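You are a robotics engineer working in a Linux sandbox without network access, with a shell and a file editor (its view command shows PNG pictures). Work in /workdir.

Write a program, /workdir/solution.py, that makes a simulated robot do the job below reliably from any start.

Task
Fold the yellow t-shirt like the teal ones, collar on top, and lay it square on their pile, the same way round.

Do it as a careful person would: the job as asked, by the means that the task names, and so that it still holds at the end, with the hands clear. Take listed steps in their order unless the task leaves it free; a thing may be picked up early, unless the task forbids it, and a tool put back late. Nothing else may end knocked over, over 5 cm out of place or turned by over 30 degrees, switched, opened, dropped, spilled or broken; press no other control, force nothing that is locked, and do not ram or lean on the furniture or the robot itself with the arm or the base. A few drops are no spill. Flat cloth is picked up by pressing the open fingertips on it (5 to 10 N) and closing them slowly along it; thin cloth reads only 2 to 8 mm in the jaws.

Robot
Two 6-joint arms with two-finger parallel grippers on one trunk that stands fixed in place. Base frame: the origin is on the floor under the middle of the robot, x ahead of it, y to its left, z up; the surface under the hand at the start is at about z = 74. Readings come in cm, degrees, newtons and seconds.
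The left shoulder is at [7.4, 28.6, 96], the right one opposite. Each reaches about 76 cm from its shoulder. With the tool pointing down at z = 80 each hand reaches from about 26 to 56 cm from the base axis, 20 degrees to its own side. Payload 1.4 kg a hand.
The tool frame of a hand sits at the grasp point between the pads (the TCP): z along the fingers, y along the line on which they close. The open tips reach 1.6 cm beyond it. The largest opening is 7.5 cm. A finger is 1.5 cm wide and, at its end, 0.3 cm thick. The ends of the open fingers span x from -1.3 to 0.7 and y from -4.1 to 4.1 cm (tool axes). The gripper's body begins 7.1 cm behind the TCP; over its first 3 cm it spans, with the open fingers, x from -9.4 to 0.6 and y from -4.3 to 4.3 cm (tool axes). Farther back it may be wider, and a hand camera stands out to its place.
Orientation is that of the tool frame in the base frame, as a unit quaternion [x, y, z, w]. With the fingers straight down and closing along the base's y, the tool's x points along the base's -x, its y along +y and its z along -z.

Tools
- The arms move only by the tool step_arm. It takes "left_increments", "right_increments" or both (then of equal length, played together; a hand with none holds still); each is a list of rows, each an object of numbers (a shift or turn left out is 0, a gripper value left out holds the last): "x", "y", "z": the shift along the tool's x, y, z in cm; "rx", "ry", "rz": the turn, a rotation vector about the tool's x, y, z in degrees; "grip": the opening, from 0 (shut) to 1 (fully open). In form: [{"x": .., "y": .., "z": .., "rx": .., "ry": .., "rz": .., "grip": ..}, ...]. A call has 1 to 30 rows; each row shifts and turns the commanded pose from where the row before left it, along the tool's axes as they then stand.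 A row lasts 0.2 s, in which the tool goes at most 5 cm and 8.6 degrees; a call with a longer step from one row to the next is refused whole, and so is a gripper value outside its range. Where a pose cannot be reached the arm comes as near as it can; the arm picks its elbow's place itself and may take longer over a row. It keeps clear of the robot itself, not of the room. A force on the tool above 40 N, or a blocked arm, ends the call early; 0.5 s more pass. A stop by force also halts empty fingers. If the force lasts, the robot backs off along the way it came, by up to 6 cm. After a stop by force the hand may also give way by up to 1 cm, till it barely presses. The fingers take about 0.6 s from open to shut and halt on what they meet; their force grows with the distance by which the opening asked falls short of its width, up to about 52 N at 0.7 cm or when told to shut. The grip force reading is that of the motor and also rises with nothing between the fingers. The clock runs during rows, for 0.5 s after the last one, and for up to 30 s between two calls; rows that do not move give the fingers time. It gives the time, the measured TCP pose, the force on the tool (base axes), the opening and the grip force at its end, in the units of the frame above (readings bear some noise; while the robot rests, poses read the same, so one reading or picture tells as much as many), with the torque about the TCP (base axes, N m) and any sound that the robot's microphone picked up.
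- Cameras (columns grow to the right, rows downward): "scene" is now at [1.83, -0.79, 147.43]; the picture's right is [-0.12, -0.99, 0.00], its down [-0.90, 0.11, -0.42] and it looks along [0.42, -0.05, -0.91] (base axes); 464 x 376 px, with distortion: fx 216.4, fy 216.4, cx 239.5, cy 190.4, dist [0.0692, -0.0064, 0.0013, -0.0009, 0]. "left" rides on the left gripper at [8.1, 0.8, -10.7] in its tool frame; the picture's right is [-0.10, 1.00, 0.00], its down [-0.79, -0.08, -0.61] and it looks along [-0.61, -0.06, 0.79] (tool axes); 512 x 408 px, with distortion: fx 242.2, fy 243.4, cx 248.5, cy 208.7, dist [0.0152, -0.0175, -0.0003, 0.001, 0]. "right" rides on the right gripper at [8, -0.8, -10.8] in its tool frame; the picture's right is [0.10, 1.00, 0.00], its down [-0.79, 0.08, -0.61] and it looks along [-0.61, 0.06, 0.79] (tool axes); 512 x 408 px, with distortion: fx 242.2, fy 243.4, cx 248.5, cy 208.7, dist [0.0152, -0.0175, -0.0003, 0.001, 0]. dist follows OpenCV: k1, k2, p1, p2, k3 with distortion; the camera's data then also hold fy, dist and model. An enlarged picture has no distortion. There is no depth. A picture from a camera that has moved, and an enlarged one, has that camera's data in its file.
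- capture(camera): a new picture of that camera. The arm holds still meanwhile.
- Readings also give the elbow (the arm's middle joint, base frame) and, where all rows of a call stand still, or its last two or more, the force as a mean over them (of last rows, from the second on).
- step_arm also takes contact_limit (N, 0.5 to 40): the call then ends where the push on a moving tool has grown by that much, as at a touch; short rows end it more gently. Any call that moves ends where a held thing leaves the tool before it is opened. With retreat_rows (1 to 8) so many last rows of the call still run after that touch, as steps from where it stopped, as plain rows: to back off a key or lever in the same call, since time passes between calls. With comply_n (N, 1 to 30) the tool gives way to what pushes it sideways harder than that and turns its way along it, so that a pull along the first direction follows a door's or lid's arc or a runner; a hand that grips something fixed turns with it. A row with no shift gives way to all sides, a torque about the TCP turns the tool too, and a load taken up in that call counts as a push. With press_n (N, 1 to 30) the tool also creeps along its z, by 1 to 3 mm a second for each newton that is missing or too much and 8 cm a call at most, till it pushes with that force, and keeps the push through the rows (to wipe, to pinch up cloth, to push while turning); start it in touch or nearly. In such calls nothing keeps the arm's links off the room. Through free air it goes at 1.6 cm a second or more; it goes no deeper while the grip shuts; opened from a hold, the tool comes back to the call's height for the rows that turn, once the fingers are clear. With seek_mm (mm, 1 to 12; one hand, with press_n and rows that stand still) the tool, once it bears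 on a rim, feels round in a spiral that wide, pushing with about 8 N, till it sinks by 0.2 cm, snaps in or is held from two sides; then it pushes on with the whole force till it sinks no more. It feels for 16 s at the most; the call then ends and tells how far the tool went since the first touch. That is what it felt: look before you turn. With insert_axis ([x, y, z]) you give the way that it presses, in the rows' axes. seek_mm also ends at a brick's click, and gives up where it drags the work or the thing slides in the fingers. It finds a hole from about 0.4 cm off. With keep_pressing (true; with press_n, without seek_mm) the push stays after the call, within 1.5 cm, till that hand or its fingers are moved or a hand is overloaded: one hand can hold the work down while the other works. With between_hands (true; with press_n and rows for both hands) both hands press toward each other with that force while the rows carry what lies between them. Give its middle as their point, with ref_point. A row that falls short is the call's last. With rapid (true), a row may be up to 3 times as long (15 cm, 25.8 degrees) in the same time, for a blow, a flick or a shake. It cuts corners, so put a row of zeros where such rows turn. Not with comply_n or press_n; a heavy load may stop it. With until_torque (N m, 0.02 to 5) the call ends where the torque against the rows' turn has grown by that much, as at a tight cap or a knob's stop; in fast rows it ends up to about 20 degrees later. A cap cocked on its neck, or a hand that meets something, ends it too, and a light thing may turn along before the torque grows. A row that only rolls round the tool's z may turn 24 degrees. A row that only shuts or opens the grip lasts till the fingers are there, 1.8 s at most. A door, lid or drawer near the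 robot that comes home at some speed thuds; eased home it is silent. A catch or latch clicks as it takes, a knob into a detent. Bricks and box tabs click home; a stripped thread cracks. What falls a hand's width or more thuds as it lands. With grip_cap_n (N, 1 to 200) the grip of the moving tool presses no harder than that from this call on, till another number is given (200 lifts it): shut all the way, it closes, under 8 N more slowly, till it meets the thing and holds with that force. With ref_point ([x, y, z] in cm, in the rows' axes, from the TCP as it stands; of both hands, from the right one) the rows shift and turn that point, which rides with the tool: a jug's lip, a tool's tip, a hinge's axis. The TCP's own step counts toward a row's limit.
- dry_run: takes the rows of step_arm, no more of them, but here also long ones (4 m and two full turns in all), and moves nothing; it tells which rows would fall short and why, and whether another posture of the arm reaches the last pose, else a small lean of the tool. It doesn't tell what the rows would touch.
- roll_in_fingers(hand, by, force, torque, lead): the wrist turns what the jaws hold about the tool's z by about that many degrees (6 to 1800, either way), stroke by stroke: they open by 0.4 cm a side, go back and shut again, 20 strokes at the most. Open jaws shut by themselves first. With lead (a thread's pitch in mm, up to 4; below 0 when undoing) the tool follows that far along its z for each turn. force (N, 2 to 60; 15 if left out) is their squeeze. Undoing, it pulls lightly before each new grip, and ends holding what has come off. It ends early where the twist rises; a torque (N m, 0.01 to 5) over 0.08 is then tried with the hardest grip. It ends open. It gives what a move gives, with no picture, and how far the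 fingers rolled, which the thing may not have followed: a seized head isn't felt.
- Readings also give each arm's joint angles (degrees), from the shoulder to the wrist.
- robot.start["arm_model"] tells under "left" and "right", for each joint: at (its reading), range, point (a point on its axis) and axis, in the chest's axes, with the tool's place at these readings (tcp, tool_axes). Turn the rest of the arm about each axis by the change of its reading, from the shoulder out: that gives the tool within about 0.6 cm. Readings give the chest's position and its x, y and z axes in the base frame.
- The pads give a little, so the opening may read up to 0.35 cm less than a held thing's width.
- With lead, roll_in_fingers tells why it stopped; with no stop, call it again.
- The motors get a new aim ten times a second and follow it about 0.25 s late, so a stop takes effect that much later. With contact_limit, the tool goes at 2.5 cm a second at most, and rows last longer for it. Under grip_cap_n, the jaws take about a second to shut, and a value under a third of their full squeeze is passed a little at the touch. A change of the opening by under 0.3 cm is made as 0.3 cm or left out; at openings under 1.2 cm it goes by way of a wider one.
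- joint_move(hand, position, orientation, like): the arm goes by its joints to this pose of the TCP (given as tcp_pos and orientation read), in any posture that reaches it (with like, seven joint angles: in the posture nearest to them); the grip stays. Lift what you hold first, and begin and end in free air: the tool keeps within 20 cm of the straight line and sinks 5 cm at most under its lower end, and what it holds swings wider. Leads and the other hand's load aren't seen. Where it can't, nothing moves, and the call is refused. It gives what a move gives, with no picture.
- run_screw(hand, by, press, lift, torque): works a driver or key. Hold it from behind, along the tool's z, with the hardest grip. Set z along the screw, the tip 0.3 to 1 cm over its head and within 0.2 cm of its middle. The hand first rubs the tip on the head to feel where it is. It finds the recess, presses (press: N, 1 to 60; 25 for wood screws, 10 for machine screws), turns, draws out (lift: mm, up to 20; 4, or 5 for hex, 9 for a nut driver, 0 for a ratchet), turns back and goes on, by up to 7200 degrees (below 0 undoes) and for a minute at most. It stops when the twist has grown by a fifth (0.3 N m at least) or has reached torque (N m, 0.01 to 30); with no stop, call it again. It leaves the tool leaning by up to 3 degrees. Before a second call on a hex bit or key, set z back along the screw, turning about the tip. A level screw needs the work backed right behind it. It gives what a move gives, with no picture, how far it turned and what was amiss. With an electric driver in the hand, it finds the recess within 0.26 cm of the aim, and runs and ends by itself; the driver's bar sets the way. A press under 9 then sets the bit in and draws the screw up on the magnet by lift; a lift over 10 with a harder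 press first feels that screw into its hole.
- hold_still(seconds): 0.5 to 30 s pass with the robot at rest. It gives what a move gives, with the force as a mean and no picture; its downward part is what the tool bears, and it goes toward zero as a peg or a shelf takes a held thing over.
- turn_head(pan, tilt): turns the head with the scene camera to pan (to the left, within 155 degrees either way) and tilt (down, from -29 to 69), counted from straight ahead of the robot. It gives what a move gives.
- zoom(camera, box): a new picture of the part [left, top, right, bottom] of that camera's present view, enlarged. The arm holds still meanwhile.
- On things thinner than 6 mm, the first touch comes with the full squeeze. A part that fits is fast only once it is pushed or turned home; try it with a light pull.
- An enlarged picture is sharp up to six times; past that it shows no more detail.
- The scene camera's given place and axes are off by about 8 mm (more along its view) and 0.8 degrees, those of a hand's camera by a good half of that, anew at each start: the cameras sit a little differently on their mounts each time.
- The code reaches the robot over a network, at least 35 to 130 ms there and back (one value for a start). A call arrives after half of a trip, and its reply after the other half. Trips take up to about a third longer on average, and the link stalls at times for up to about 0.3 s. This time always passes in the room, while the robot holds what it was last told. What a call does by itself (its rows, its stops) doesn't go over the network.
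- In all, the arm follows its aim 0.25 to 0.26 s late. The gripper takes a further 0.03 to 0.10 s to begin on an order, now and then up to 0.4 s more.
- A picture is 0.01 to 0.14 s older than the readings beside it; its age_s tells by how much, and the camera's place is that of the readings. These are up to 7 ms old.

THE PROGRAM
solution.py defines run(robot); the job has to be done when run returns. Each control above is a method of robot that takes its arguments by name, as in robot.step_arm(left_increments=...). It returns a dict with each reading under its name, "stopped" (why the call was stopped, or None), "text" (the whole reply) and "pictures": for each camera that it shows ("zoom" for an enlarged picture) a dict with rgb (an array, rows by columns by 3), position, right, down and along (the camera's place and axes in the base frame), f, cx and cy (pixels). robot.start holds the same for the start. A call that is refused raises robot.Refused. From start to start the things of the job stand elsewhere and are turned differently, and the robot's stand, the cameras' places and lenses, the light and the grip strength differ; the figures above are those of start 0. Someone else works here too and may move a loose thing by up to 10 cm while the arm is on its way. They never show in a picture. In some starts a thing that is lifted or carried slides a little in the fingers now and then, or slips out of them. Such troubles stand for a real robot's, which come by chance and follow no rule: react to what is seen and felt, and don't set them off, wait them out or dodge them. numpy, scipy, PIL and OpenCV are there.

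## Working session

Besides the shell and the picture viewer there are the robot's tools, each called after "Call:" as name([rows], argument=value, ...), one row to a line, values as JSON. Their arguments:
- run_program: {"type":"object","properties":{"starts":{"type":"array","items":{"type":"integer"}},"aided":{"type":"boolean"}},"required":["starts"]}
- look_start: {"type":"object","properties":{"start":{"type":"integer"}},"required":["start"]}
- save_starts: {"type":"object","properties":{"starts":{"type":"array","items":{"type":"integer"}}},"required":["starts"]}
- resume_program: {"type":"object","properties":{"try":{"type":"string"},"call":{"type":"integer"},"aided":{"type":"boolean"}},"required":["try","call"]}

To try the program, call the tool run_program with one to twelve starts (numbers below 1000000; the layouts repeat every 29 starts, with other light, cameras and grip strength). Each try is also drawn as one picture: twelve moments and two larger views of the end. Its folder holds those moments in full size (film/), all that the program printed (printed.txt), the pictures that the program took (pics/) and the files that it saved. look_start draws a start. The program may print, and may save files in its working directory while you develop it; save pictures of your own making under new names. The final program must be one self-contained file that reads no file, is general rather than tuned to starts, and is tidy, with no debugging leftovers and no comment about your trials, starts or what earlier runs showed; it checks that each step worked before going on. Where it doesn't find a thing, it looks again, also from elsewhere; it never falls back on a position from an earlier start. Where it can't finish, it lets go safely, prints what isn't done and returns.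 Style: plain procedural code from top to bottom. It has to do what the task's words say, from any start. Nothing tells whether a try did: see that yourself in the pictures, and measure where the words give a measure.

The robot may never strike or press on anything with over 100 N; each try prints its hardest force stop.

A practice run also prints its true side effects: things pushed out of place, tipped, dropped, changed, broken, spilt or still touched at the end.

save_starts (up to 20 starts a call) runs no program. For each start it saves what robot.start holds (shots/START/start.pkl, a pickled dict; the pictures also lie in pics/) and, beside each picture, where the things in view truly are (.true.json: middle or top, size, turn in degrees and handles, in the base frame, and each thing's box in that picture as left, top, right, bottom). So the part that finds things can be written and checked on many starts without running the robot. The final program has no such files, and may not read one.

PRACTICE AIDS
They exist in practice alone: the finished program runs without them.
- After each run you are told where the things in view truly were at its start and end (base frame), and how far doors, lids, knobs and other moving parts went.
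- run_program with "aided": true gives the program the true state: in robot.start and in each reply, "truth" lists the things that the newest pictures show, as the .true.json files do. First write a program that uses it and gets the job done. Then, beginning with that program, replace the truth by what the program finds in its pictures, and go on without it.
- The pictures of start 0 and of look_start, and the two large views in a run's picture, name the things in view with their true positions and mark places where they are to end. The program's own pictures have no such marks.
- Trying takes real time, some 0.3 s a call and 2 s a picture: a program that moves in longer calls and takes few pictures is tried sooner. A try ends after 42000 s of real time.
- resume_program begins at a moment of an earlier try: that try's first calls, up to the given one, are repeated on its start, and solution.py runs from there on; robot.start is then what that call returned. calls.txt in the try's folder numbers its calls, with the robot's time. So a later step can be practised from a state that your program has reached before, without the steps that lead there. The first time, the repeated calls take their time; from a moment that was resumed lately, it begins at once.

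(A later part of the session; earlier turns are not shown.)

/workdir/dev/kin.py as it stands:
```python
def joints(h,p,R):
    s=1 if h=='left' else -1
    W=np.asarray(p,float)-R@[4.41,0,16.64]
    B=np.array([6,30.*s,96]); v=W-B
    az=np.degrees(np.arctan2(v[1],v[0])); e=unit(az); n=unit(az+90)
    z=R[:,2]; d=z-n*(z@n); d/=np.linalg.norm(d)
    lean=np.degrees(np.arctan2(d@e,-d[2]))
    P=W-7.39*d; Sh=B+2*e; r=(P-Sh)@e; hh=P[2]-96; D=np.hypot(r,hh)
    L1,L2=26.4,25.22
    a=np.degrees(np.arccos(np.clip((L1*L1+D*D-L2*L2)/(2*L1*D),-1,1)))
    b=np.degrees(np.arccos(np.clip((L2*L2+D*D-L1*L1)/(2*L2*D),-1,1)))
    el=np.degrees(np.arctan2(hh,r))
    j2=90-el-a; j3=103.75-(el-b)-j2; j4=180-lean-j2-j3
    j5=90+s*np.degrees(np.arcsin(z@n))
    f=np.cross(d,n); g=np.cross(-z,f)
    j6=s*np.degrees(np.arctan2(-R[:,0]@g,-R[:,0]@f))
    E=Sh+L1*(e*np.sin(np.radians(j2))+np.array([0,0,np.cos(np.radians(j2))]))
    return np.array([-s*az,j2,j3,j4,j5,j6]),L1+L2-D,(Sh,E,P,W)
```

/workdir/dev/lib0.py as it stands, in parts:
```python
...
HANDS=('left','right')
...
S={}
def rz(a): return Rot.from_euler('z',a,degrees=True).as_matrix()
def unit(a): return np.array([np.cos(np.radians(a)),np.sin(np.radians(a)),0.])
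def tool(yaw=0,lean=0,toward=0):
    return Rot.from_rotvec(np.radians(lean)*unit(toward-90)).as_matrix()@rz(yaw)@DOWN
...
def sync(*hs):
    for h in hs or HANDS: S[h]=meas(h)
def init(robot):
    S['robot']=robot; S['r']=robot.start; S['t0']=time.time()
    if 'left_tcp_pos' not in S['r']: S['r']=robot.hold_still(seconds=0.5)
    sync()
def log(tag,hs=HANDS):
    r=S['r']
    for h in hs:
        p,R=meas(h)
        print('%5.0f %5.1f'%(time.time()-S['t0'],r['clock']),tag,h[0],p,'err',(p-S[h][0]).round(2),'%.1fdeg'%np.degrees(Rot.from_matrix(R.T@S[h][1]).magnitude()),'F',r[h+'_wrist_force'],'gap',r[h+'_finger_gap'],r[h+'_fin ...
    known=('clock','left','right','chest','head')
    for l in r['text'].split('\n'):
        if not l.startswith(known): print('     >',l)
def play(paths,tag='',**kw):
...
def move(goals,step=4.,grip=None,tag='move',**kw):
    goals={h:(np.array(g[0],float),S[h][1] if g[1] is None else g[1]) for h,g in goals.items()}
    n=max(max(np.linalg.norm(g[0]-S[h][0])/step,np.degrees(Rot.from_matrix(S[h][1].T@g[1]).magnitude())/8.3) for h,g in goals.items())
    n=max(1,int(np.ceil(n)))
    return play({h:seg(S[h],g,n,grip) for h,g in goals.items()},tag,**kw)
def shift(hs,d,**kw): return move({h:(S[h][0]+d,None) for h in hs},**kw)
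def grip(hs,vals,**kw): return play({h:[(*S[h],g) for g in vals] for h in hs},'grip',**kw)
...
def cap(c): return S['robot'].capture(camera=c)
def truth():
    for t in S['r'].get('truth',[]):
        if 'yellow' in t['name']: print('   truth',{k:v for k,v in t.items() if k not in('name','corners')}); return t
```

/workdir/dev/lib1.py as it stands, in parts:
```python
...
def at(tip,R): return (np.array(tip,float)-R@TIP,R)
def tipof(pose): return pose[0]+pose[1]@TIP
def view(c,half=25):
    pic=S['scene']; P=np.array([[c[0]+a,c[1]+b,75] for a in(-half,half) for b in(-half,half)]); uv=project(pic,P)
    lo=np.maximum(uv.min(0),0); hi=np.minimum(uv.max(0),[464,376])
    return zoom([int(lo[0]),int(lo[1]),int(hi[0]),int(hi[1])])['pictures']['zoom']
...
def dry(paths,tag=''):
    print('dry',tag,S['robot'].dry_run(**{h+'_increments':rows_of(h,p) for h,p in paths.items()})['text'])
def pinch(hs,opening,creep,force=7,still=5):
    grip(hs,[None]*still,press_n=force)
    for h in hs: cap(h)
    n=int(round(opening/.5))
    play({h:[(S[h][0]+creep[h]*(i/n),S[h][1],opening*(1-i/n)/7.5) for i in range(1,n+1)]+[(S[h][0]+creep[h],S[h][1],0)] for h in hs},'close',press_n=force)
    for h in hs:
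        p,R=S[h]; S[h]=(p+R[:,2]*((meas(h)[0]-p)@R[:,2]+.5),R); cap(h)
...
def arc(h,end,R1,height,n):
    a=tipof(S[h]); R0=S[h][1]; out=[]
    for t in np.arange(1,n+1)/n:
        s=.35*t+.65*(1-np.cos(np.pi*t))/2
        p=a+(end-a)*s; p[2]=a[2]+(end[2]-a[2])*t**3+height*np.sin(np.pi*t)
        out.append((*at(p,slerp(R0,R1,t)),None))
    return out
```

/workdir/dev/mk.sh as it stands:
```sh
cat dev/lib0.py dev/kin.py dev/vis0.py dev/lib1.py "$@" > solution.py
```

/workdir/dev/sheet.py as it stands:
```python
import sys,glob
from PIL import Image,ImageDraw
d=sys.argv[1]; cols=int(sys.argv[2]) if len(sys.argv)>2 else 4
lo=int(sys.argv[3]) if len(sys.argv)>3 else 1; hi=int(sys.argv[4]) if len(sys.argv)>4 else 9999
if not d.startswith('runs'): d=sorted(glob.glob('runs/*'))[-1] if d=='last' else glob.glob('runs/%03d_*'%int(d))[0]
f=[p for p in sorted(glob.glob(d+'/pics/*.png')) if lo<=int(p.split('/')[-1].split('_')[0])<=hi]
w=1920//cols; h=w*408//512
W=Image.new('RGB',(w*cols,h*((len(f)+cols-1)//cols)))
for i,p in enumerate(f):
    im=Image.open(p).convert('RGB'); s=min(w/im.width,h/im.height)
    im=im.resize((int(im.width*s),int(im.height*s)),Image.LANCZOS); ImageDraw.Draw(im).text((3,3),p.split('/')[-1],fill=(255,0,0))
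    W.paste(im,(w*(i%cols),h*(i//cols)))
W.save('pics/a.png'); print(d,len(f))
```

```bash
cd /workdir && ls runs && for d in $(ls -d runs/* | tail -3); do echo $d; cat $d/printed.txt; done
```

```text
002_start1
004_start0
005_start0
006_start12
006_start19
006_start27
runs/006_start12
   truth {'centre': [42.2, -2.3, 74.2], 'top_z': 74.8, 'own_corners': [[21.5, -17.2, 74.2], [21.8, 13.0, 74.2], [52.5, 20.6, 74.3], [52.0, -25.5, 74.3]], 'lies_open': 1.0, 'neck': [60.2, -2.5, 74.2]}
    5   1.8 move l [41.94 22.11 88.14] err [-0.06  0.11  0.14] 0.2deg F [-2.5, 0.6, 0.5] gap 7.5 0.1 
    5   1.8 move r [30.03 -7.84 87.92] err [ 0.03  0.16 -0.08] 0.3deg F [-2.4, -1.6, -0.6] gap 7.5 0.1 
   13   3.8 move l [50.02 19.22 76.97] err [ 0.03 -0.13  0.07] 0.3deg F [-1.1, 0.3, -0.8] gap 2.96 0.1 
   13   3.8 move r [22.69 11.38 76.98] err [-0.3  -0.01  0.08] 0.2deg F [1.6, 2.6, -0.9] gap 3.02 0.0 
   33   5.3 grip l [50.05 19.22 75.75] err [ 0.06 -0.13 -1.15] 0.3deg F [-1.0, 0.7, 4.7] gap 2.94 0.0 
   33   5.3 grip r [22.75 11.32 76.09] err [-0.24 -0.07 -0.81] 0.2deg F [0.4, -0.8, 6.9] gap 3.0 0.0 
   80   7.4 close l [50.41 18.08 75.7 ] err [-0.36  0.01 -1.2 ] 0.9deg F [-2.0, 3.0, 7.5] gap 0.4 15.7 
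   80   7.4 close r [23.8  11.04 76.04] err [-0.69 -0.33 -0.86] 0.8deg F [-3.4, -1.9, 6.2] gap 0.48 10.2 
dry  every row is in reach
  173  11.2 arc l [49.69 -3.9  77.09] err [-0.05 -0.22  0.07] 0.4deg F [0.5, 0.1, 0.5] gap 0.4 15.8 
  173  11.2 arc r [24.32  2.42 76.84] err [-0.07  0.21  0.1 ] 1.1deg F [-0.3, 0.9, 3.7] gap 0.48 10.4 
  221  14.0 release l [49.54 -6.62 83.45] err [-0.17  0.06 -0.57] 0.2deg F [-0.9, 1.3, -0.5] gap 1.92 0.1 
  221  14.0 release r [24.16 -0.85 83.4 ] err [-0.2  -0.06 -0.34] 0.2deg F [-0.5, 0.4, -1.0] gap 1.88 0.0 
  240  16.3 move l [38.05 29.63 88.03] err [ 0.05 -0.37  0.03] 0.3deg F [-1.1, -0.2, -1.2] gap 1.92 0.1 
  240  16.3 move r [ 34.9  -25.14  87.84] err [-0.1  -0.14 -0.16] 0.3deg F [-3.4, 0.1, 0.9] gap 1.88 0.0 
   truth {'centre': [42.0, -5.5, 74.5], 'top_z': 77.2, 'own_corners': [[22.3, -18.3, 74.2], [23.9, 3.8, 75.6], [52.2, -7.1, 76.2], [52.2, -25.1, 74.2]], 'lies_open': 0.76, 'neck': [59.6, -1.9, 74.2]}
runs/006_start19
   truth {'centre': [42.5, -0.5, 74.2], 'top_z': 74.8, 'own_corners': [[21.5, -14.9, 74.2], [22.5, 15.2, 74.2], [53.4, 22.1, 74.3], [51.8, -23.9, 74.3]], 'lies_open': 1.0, 'neck': [60.5, -1.1, 74.2]}
    5   2.0 move l [41.93 22.03 87.95] err [-0.07  0.03 -0.05] 0.5deg F [-2.7, 0.2, 0.1] gap 7.5 0.0 
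    5   2.0 move r [29.9  -7.96 88.06] err [-0.1   0.04  0.06] 0.4deg F [-1.6, -1.3, -0.3] gap 7.5 0.1 
   11   4.1 move l [50.51 21.66 76.92] err [0.05 0.08 0.02] 0.5deg F [-3.9, 0.0, 1.0] gap 2.96 0.1 
   11   4.1 move r [23.62 13.79 76.94] err [0.07 0.01 0.04] 0.3deg F [-1.5, -4.0, -0.2] gap 3.04 0.0 
   33   5.7 grip l [50.47 21.65 75.71] err [ 0.01  0.07 -1.19] 0.3deg F [1.4, 0.1, 6.6] gap 2.96 0.1 
   33   5.7 grip r [23.55 13.84 75.91] err [-0.    0.06 -0.99] 0.1deg F [1.3, 2.5, 9.1] gap 3.04 0.1 
   80   7.8 close l [50.73 20.59 75.63] err [-0.48  0.31 -1.27] 1.2deg F [-2.7, 2.8, 7.7] gap 0.15 53.6 
   80   7.8 close r [24.27 13.14 75.91] err [-0.4   0.36 -0.99] 1.1deg F [-0.5, 2.8, 8.4] gap 0.3 9.1 
dry  every row is in reach
  163  11.4 arc l [49.77 -2.42 77.02] err [ 0.11  0.21 -0.  ] 0.1deg F [1.2, -0.9, 2.2] gap 0.15 53.7 
  163  11.4 arc r [24.52  5.28 76.71] err [ 0.01  0.14 -0.05] 0.1deg F [0.0, 0.5, 0.2] gap 0.3 9.2 
  209  13.8 release l [49.59 -5.49 83.73] err [ 0.03  0.14 -0.29] 0.3deg F [0.4, 1.4, -0.8] gap 1.86 0.0 
  209  13.8 release r [24.41  2.2  83.56] err [-0.01  0.06 -0.2 ] 0.3deg F [-0.3, 0.9, -0.6] gap 1.92 0.1 
  218  16.1 move l [37.88 30.02 87.79] err [-0.12  0.02 -0.21] 0.1deg F [0.0, 0.3, -0.4] gap 1.86 0.0 
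  218  16.1 move r [ 35.08 -24.92  87.93] err [ 0.08  0.08 -0.07] 0.3deg F [-2.0, -0.8, 0.9] gap 1.92 0.0 
   truth {'centre': [42.1, -2.6, 74.5], 'top_z': 76.9, 'own_corners': [[21.2, -14.4, 74.2], [23.8, 4.8, 76.1], [52.4, -2.1, 76.0], [51.8, -22.9, 74.2]], 'lies_open': 0.8, 'neck': [59.9, -1.6, 74.2]}
runs/006_start27
   truth {'centre': [43.2, 0.5, 74.2], 'top_z': 74.8, 'own_corners': [[22.8, -14.8, 74.2], [22.5, 15.3, 74.2], [53.1, 23.6, 74.3], [53.5, -22.4, 74.3]], 'lies_open': 1.0, 'neck': [61.2, 0.7, 74.2]}
    5   1.8 move l [41.92 22.08 88.16] err [-0.08  0.08  0.16] 0.3deg F [0.6, -0.2, 0.3] gap 7.5 0.0 
    5   1.8 move r [29.93 -8.07 87.98] err [-0.07 -0.07 -0.02] 0.3deg F [-0.5, 0.1, 0.9] gap 7.5 0.0 
   17   5.0 move l [50.45 22.5  77.1 ] err [0.05 0.01 0.2 ] 0.2deg F [-1.1, 0.5, 0.9] gap 4.0 0.1 
   17   5.0 move r [26.71 14.58 76.8 ] err [ 0.14 -0.07 -0.03] 0.4deg F [-1.0, -2.5, 0.5] gap 4.0 0.1 
   38   6.5 grip l [50.49 22.48 75.78] err [ 0.09 -0.01 -1.12] 0.3deg F [2.9, 0.2, 4.7] gap 3.98 0.0 
   38   6.5 grip r [26.63 14.59 76.39] err [ 0.06 -0.06 -0.44] 0.7deg F [1.5, 2.6, 7.8] gap 3.98 0.1 
   94   9.0 close l [51.06 20.92 75.67] err [-0.42  0.12 -1.23] 1.1deg F [-2.8, 0.9, 8.2] gap 0.26 55.9 
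   94   9.0 close r [26.13 13.73 76.22] err [ 0.54  0.83 -0.61] 2.4deg F [1.1, 1.2, 7.6] gap 0.12 56.1 
dry  every row is in reach
  146  10.7 arc l [51.4  16.53 81.93] err [ 0.48 16.98  4.91] 23.9deg F [-1.5, -0.3, -0.9] gap 0.26 56.0 stopped in row 4 (right hand): the held thing left the tool; the commanded pose is now the measured one
  146  10.7 arc r [25.55 11.28 78.52] err [-0.05  6.01  1.96] 32.5deg F [0.7, 2.1, -1.2] gap 0.0 43.5 stopped in row 4 (right hand): the held thing left the tool; the commanded pose is now the measured one
     > stopped in row 4 (right hand): the held thing left the tool; the commanded pose is now the measured one
  172  13.1 release l [51.46 13.43 88.87] err [ 0.02 -0.1  -0.06] 0.3deg F [-2.4, 0.9, -1.2] gap 1.86 0.0 
  172  13.1 release r [25.59  8.18 85.36] err [ 0.   -0.1  -0.16] 0.2deg F [0.9, 0.6, -0.5] gap 1.9 0.0 
  181  16.4 move l [37.92 29.83 87.97] err [-0.08 -0.17 -0.03] 0.4deg F [1.6, -0.3, 0.6] gap 1.86 0.0 
  181  16.4 move r [ 35.08 -24.99  87.97] err [ 0.08  0.01 -0.03] 0.3deg F [-1.2, -0.9, -1.0] gap 1.9 0.0 
   truth {'centre': [42.3, 1.4, 74.2], 'top_z': 75.3, 'own_corners': [[22.3, -13.9, 74.2], [22.2, 15.6, 74.8], [50.9, 24.0, 74.4], [53.2, -21.3, 74.2]], 'lies_open': 1.0, 'neck': [60.1, 2.0, 74.2]}
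```

```bash
cd /workdir && python3 dev/sheet.py runs/006_start12 5 && cp pics/a.png pics/b.png && python3 dev/sheet.py runs/006_start19 5 && cp pics/a.png pics/c.png && python3 dev/sheet.py runs/006_start27 5 && python3 -c "
import cv2,numpy as np
a=[cv2.imread(f'pics/{k}.png') for k in 'bca']; a[2]=a[2][:306]
cv2.imwrite('pics/a.png',np.vstack(a))"
```

```text
runs/006_start12 10
runs/006_start19 10
runs/006_start27 10
```

View /workdir/pics/a.png

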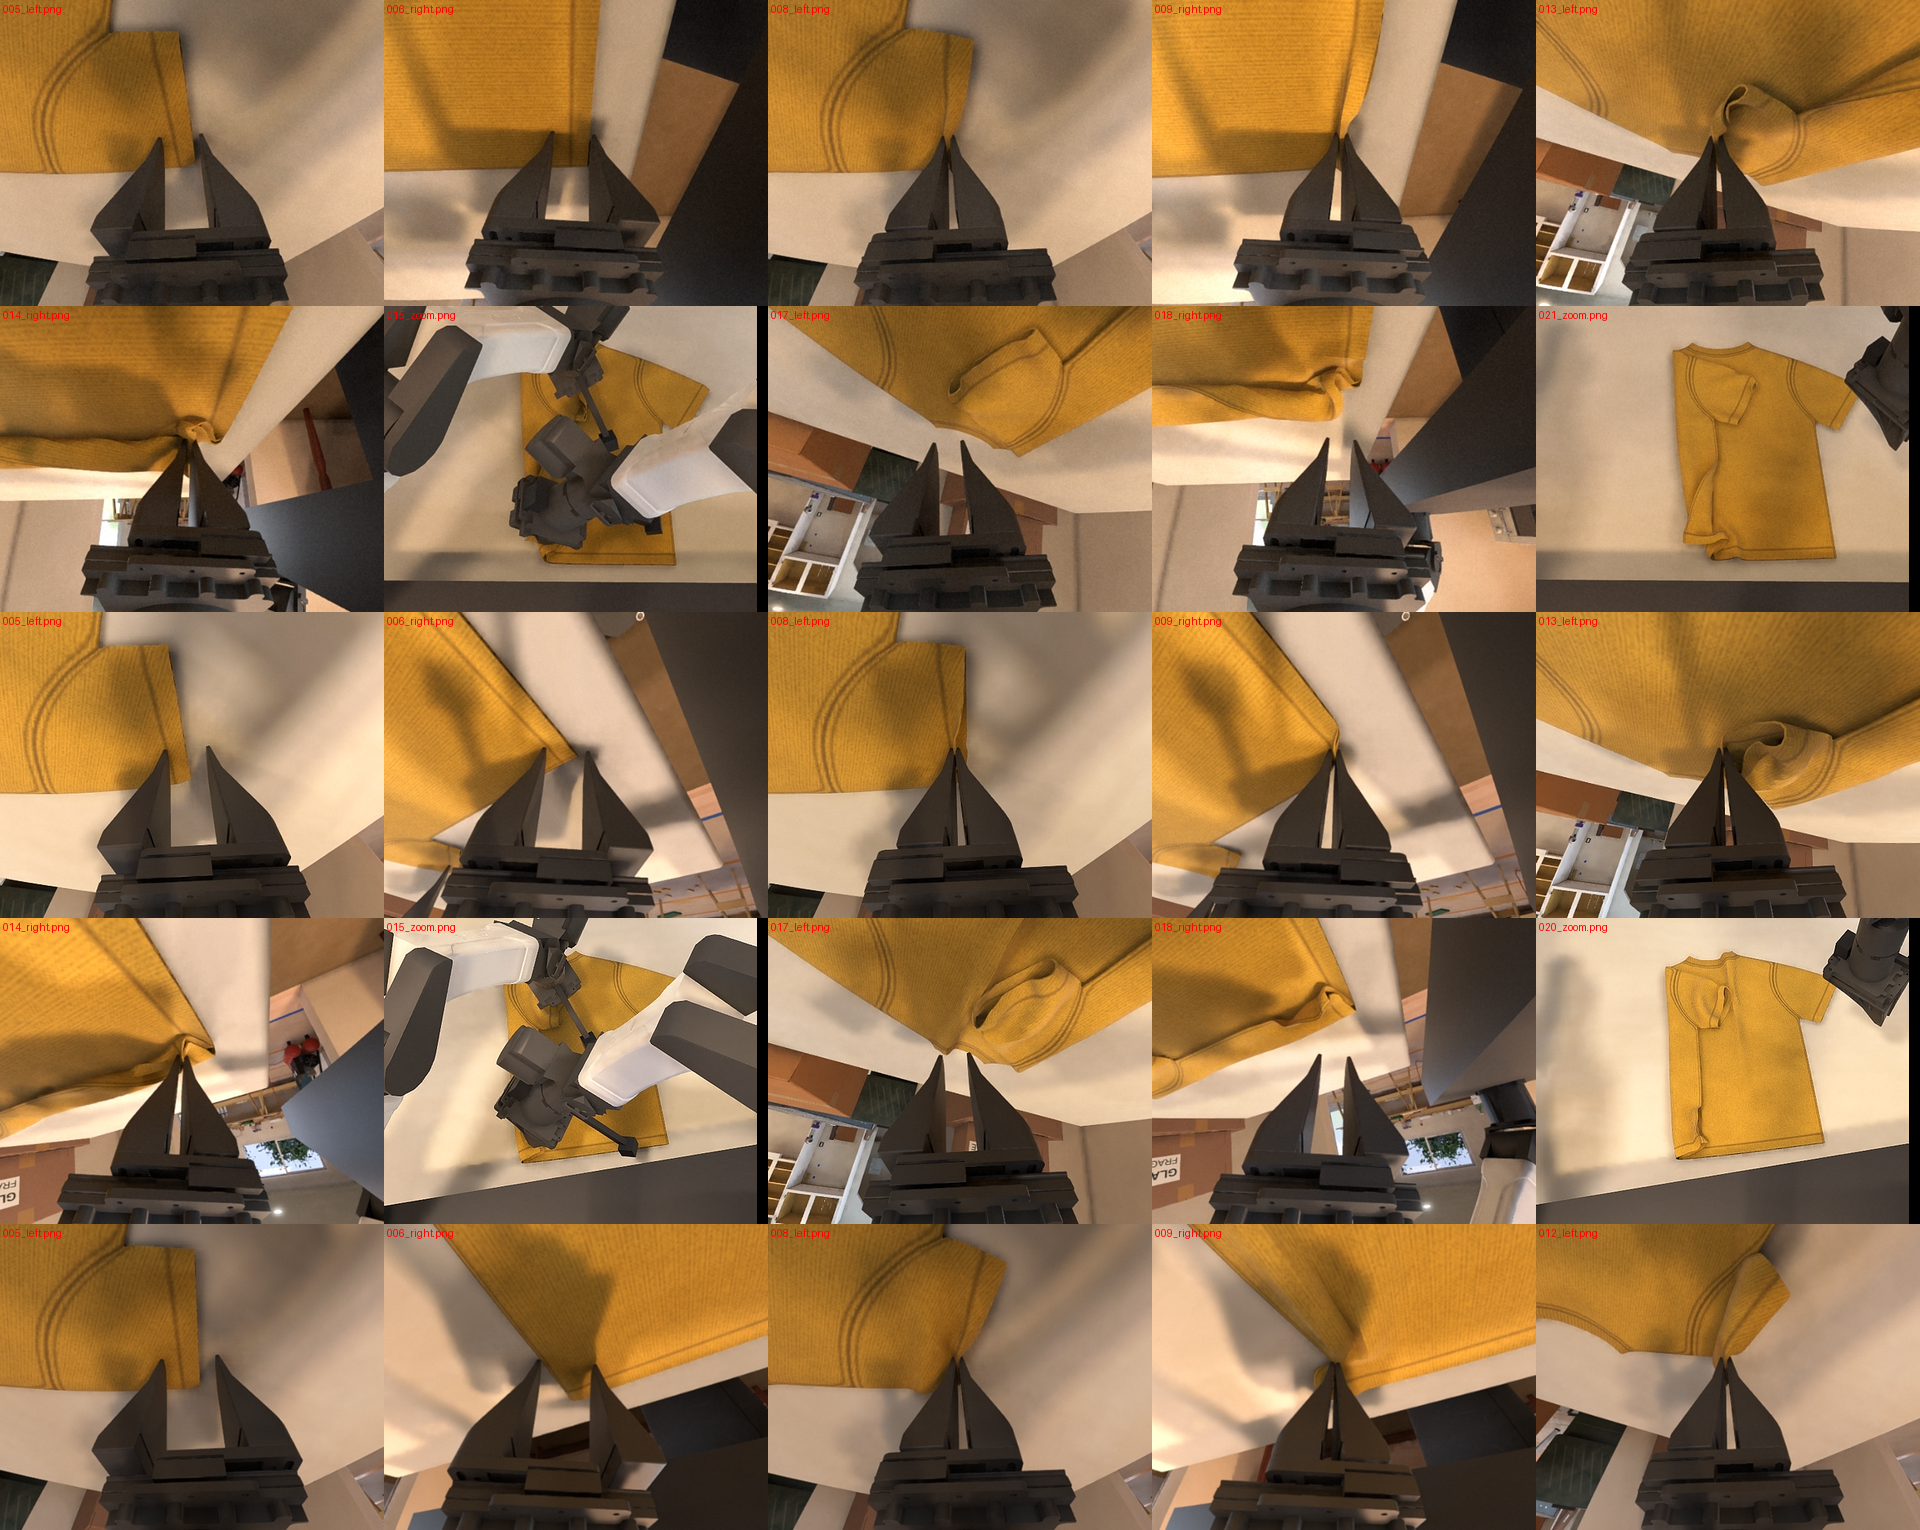

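```bash
cd /workdir && python3 - <<'E'
s=open('dev/lib0.py').read()
s=s.replace("""        print('%5.0f %5.1f'%""","""        note('%5.0f %5.1f'%""").replace("print('     >',l)","note('     >',l)").replace("print('   truth'","note('   truth'")
s=s.replace("def rz(","def note(*a):\n    with open('log.txt','a') as f: print(*a,file=f)\ndef rz(")
open('dev/lib0.py','w').write(s)
s=open('dev/lib1.py').read().replace("print('dry'","note('dry'")
open('dev/lib1.py','w').write(s)
E
cat > dev/e3.py <<'E'
UP=np.array([0,0,1.])
def frame():
    t=truth(); c=np.array(t['own_corners'])[:,:2]; o=(c[0]+c[1])/2; u=np.array(t['neck'][:2])-o
    return o,np.degrees(np.arctan2(u[1],u[0]))
def FF(o,ang): return lambda u,v,z: np.array([o[0],o[1],z])+unit(ang)*u+unit(ang+90)*v
def away():
    move({'left':([33,29,85],tool(0)),'right':([33,-29,85],tool(0))},step=4.9); view([46,0],27); return truth()
def slide(o,ang,o1):
    d=o1+[20,0]-o-unit(ang)[:2]*20
    u=20+8*d[0]/np.linalg.norm(d)
    sg={'left':1,'right':-1}
    pose=lambda o,a,h,z: at(FF(o,a)(u,12*sg[h],z),tool(a-sg[h]*40,15,a-sg[h]*40))
    move({h:pose(o,ang,h,75.5) for h in HANDS},grip=.4,step=4.9)
    grip(HANDS,[None]*5,press_n=3)
    n=int(np.linalg.norm(d)/1.3)+2
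    play({h:[(*pose(o+(o1-o)*t,ang*(1-t),h,75.5),None) for t in np.arange(1,n+1)/n] for h in HANDS},'slide',press_n=3)
    cap('left');cap('right')
    sync(); shift(HANDS,UP*4)
def sidefold(o,ang,s,var):
    F=lambda u,v,z: FF(o,ang)(u,v*s,z)
    T=lambda yaw,lean=0,tw=0: tool(ang+s*yaw,lean,ang+s*tw)
    far,near=('left','right') if s>0 else ('right','left')
    op=3; bite=2.2
    c=np.array([28.0,22.5]); nrm=np.array([.53,-.85])
    g=c+nrm*(bite-op/2)
    P={far:dict(tip=F(*g,75),R=T(32),creep=(F(*nrm,0)-F(0,0,0))*op/2,end=F(g[0]+.53*op/2,18.7-(g[1]-.85*op/2)+.8,75.8),R1=T([10,-15][var],32,-10),H=9.5)}
    P[near]=dict(tip=F(2.2,15.1-bite+op/2,75),R=T(10),creep=unit(ang-s*80)*op/2,end=F(2.3,6.2,75.6),R1=T(-5,[35,45][var],90),H=3.5)
    move({far:at(F(25,21,80),T(25)),near:at(F(6,3,82),T(10))},grip=op/7.5,step=4.9)
    move({h:at(q['tip']-q['R'][:,2]*.3,q['R']) for h,q in P.items()})
    cap('left');cap('right')
    pinch(HANDS,op,{h:q['creep'] for h,q in P.items()})
    paths={h:arc(h,q['end'],q['R1'],q['H'],14) for h,q in P.items()}
    dry(paths)
    play(paths,'arc')
    cap('left');cap('right')
    d=unit(ang-s*90)
    play({h:[(S[h][0]+d*a+UP*b,S[h][1],g) for a,b,g in((0,0,.25),(.8,0,None),(1.6,0,None),(2.4,.3,None),(3,1.5,None),(3,4,None),(3,7,None))] for h in HANDS},'release')
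def half(o,ang,var):
    F=FF(o,ang); sg={'left':1,'right':-1}
    op=3.5; bite=2.5
    R={h:tool(ang-90*sg[h],28,ang-90*sg[h]) for h in HANDS}
    move({h:at(F(bite-op/2,6.5*sg[h],79),R[h]) for h in HANDS},grip=op/7.5,step=4.9)
    move({h:at(F(bite-op/2,6.3*sg[h],74.6)-R[h][:,2]*1.5,R[h]) for h in HANDS})
    cap('left');cap('right')
    pinch(HANDS,op,{h:unit(ang)*op/2 for h in HANDS},still=6)
    back=[8,0][var]
    way=np.array([(2.5,74.5),(20-back,92),(37-back,77.3)])
    paths={}
    for h in HANDS:
        a=tipof(S[h]); out=[]
        for t in np.arange(1,25)/24:
            u=np.interp(t,[0,.5,1],way[:,0]); z=74.5+2.8*t**3+17*(.5*np.sin(np.pi*t)+.5*(1-abs(2*t-1)))
            p=a+unit(ang)*(u-2.5); p[2]=z
            Q=Rot.from_rotvec(np.radians([8,30][var]*t)*unit(ang-90)).as_matrix()@R[h]
            out.append((*at(p,Q),None))
        paths[h]=out
    dry(paths)
    play({h:p[:12] for h,p in paths.items()},'half'); view([46,0],27); cap('left');cap('right'); truth()
    play({h:p[12:] for h,p in paths.items()},'half'); view([46,0],27); cap('left');cap('right')
    d=unit(ang)
    play({h:[(S[h][0]+d*a+UP*b,S[h][1],g) for a,b,g in((0,0,.3),(.8,0,None),(1.6,0,None),(2.4,.3,None),(3,1.5,None),(3,4,None),(2,6,None))] for h in HANDS},'release')
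def run(robot):
    init(robot); S['scene']=robot.start['pictures']['scene']
    o,ang=frame(); var=int(o[1]<0)
    move({'left':([30,38,92],tool(0)),'right':([30,-35,92],tool(0))},step=4.9); view(o+[20,0],28); cap('scene')
    slide(o,ang,np.array([26.,0]))
    away(); o,ang=frame()
    sidefold(o,ang,1,var)
    t=away(); c=np.array(t['own_corners'])[:,:2]; d=c[3]-c[0]
    ang=np.degrees(np.arctan2(d[1],d[0])+np.arctan2(7.95,30.6)); o=c[0]+unit(ang+90)[:2]*15.05
    sidefold(o,ang,-1,var)
    t=away(); o,ang=frame(); o=np.array(t['neck'][:2])-unit(ang)[:2]*38.2
    half(o,ang,var)
    away(); view([52,0],15)
E
sh dev/mk.sh dev/e3.py
```

```text
(no output)
```

Call:
run_program(starts=[16,21], aided=true)

```text
start 16: the program ran to its end; ended at 72 s after 68 calls; force stops 0; side effects: tee pile was pushed out of place; picture: runs/007_start16/film.png
truly, at the start (base frame, cm): yellow t-shirt middle [46.6, 10.6, 74.2], its own corners (two of the hem, then the upper outer ends) [[22.5, 2.7, 74.2], [31.9, 31.3, 74.2], [63.5, 29.2, 74.3], [49.0, -14.5, 74.3]], the middle of its top edge [63.8, 4.9, 74.2], 100% lying open; folded teal t-shirt middle [44.8, -32.7, 77.0], turned -126.0 degrees; folded teal t-shirt middle [43.9, -31.6, 75.0], turned -129.0 degrees
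truly, at the end (base frame, cm): yellow t-shirt middle [46.1, 0.4, 74.5], its own corners (two of the hem, then the upper outer ends) [[26.1, -12.4, 74.2], [27.6, 2.7, 75.9], [55.7, 3.2, 75.2], [56.4, -19.9, 74.1]], the middle of its top edge [63.9, 3.2, 74.2], 81% lying open; folded teal t-shirt middle [43.7, -31.9, 75.0], turned -127.0 degrees; folded teal t-shirt middle [41.8, -39.0, 77.0], turned -78.0 degrees

start 21: the program ran to its end; ended at 64 s after 68 calls; force stops 2, the hardest at 54 N; side effects: none; picture: runs/007_start21/film.png
truly, at the start (base frame, cm): yellow t-shirt middle [39.1, -7.9, 74.2], its own corners (two of the hem, then the upper outer ends) [[19.3, -23.9, 74.2], [17.9, 6.2, 74.2], [48.1, 15.6, 74.3], [50.2, -30.4, 74.3]], the middle of its top edge [57.1, -7.1, 74.2], 100% lying open; folded teal t-shirt middle [28.8, -51.5, 77.0], turned -85.0 degrees; folded teal t-shirt middle [28.2, -51.0, 75.0], turned -88.0 degrees
truly, at the end (base frame, cm): yellow t-shirt middle [40.7, -5.6, 74.8], its own corners (two of the hem, then the upper outer ends) [[33.8, -27.5, 74.2], [26.2, -12.2, 75.2], [35.7, 8.2, 77.7], [56.9, -14.6, 75.8]], the middle of its top edge [55.0, 3.3, 74.2], 74% lying open; folded teal t-shirt middle [28.8, -51.5, 77.0], turned -85.0 degrees; folded teal t-shirt middle [28.2, -51.0, 75.0], turned -88.0 degrees
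```

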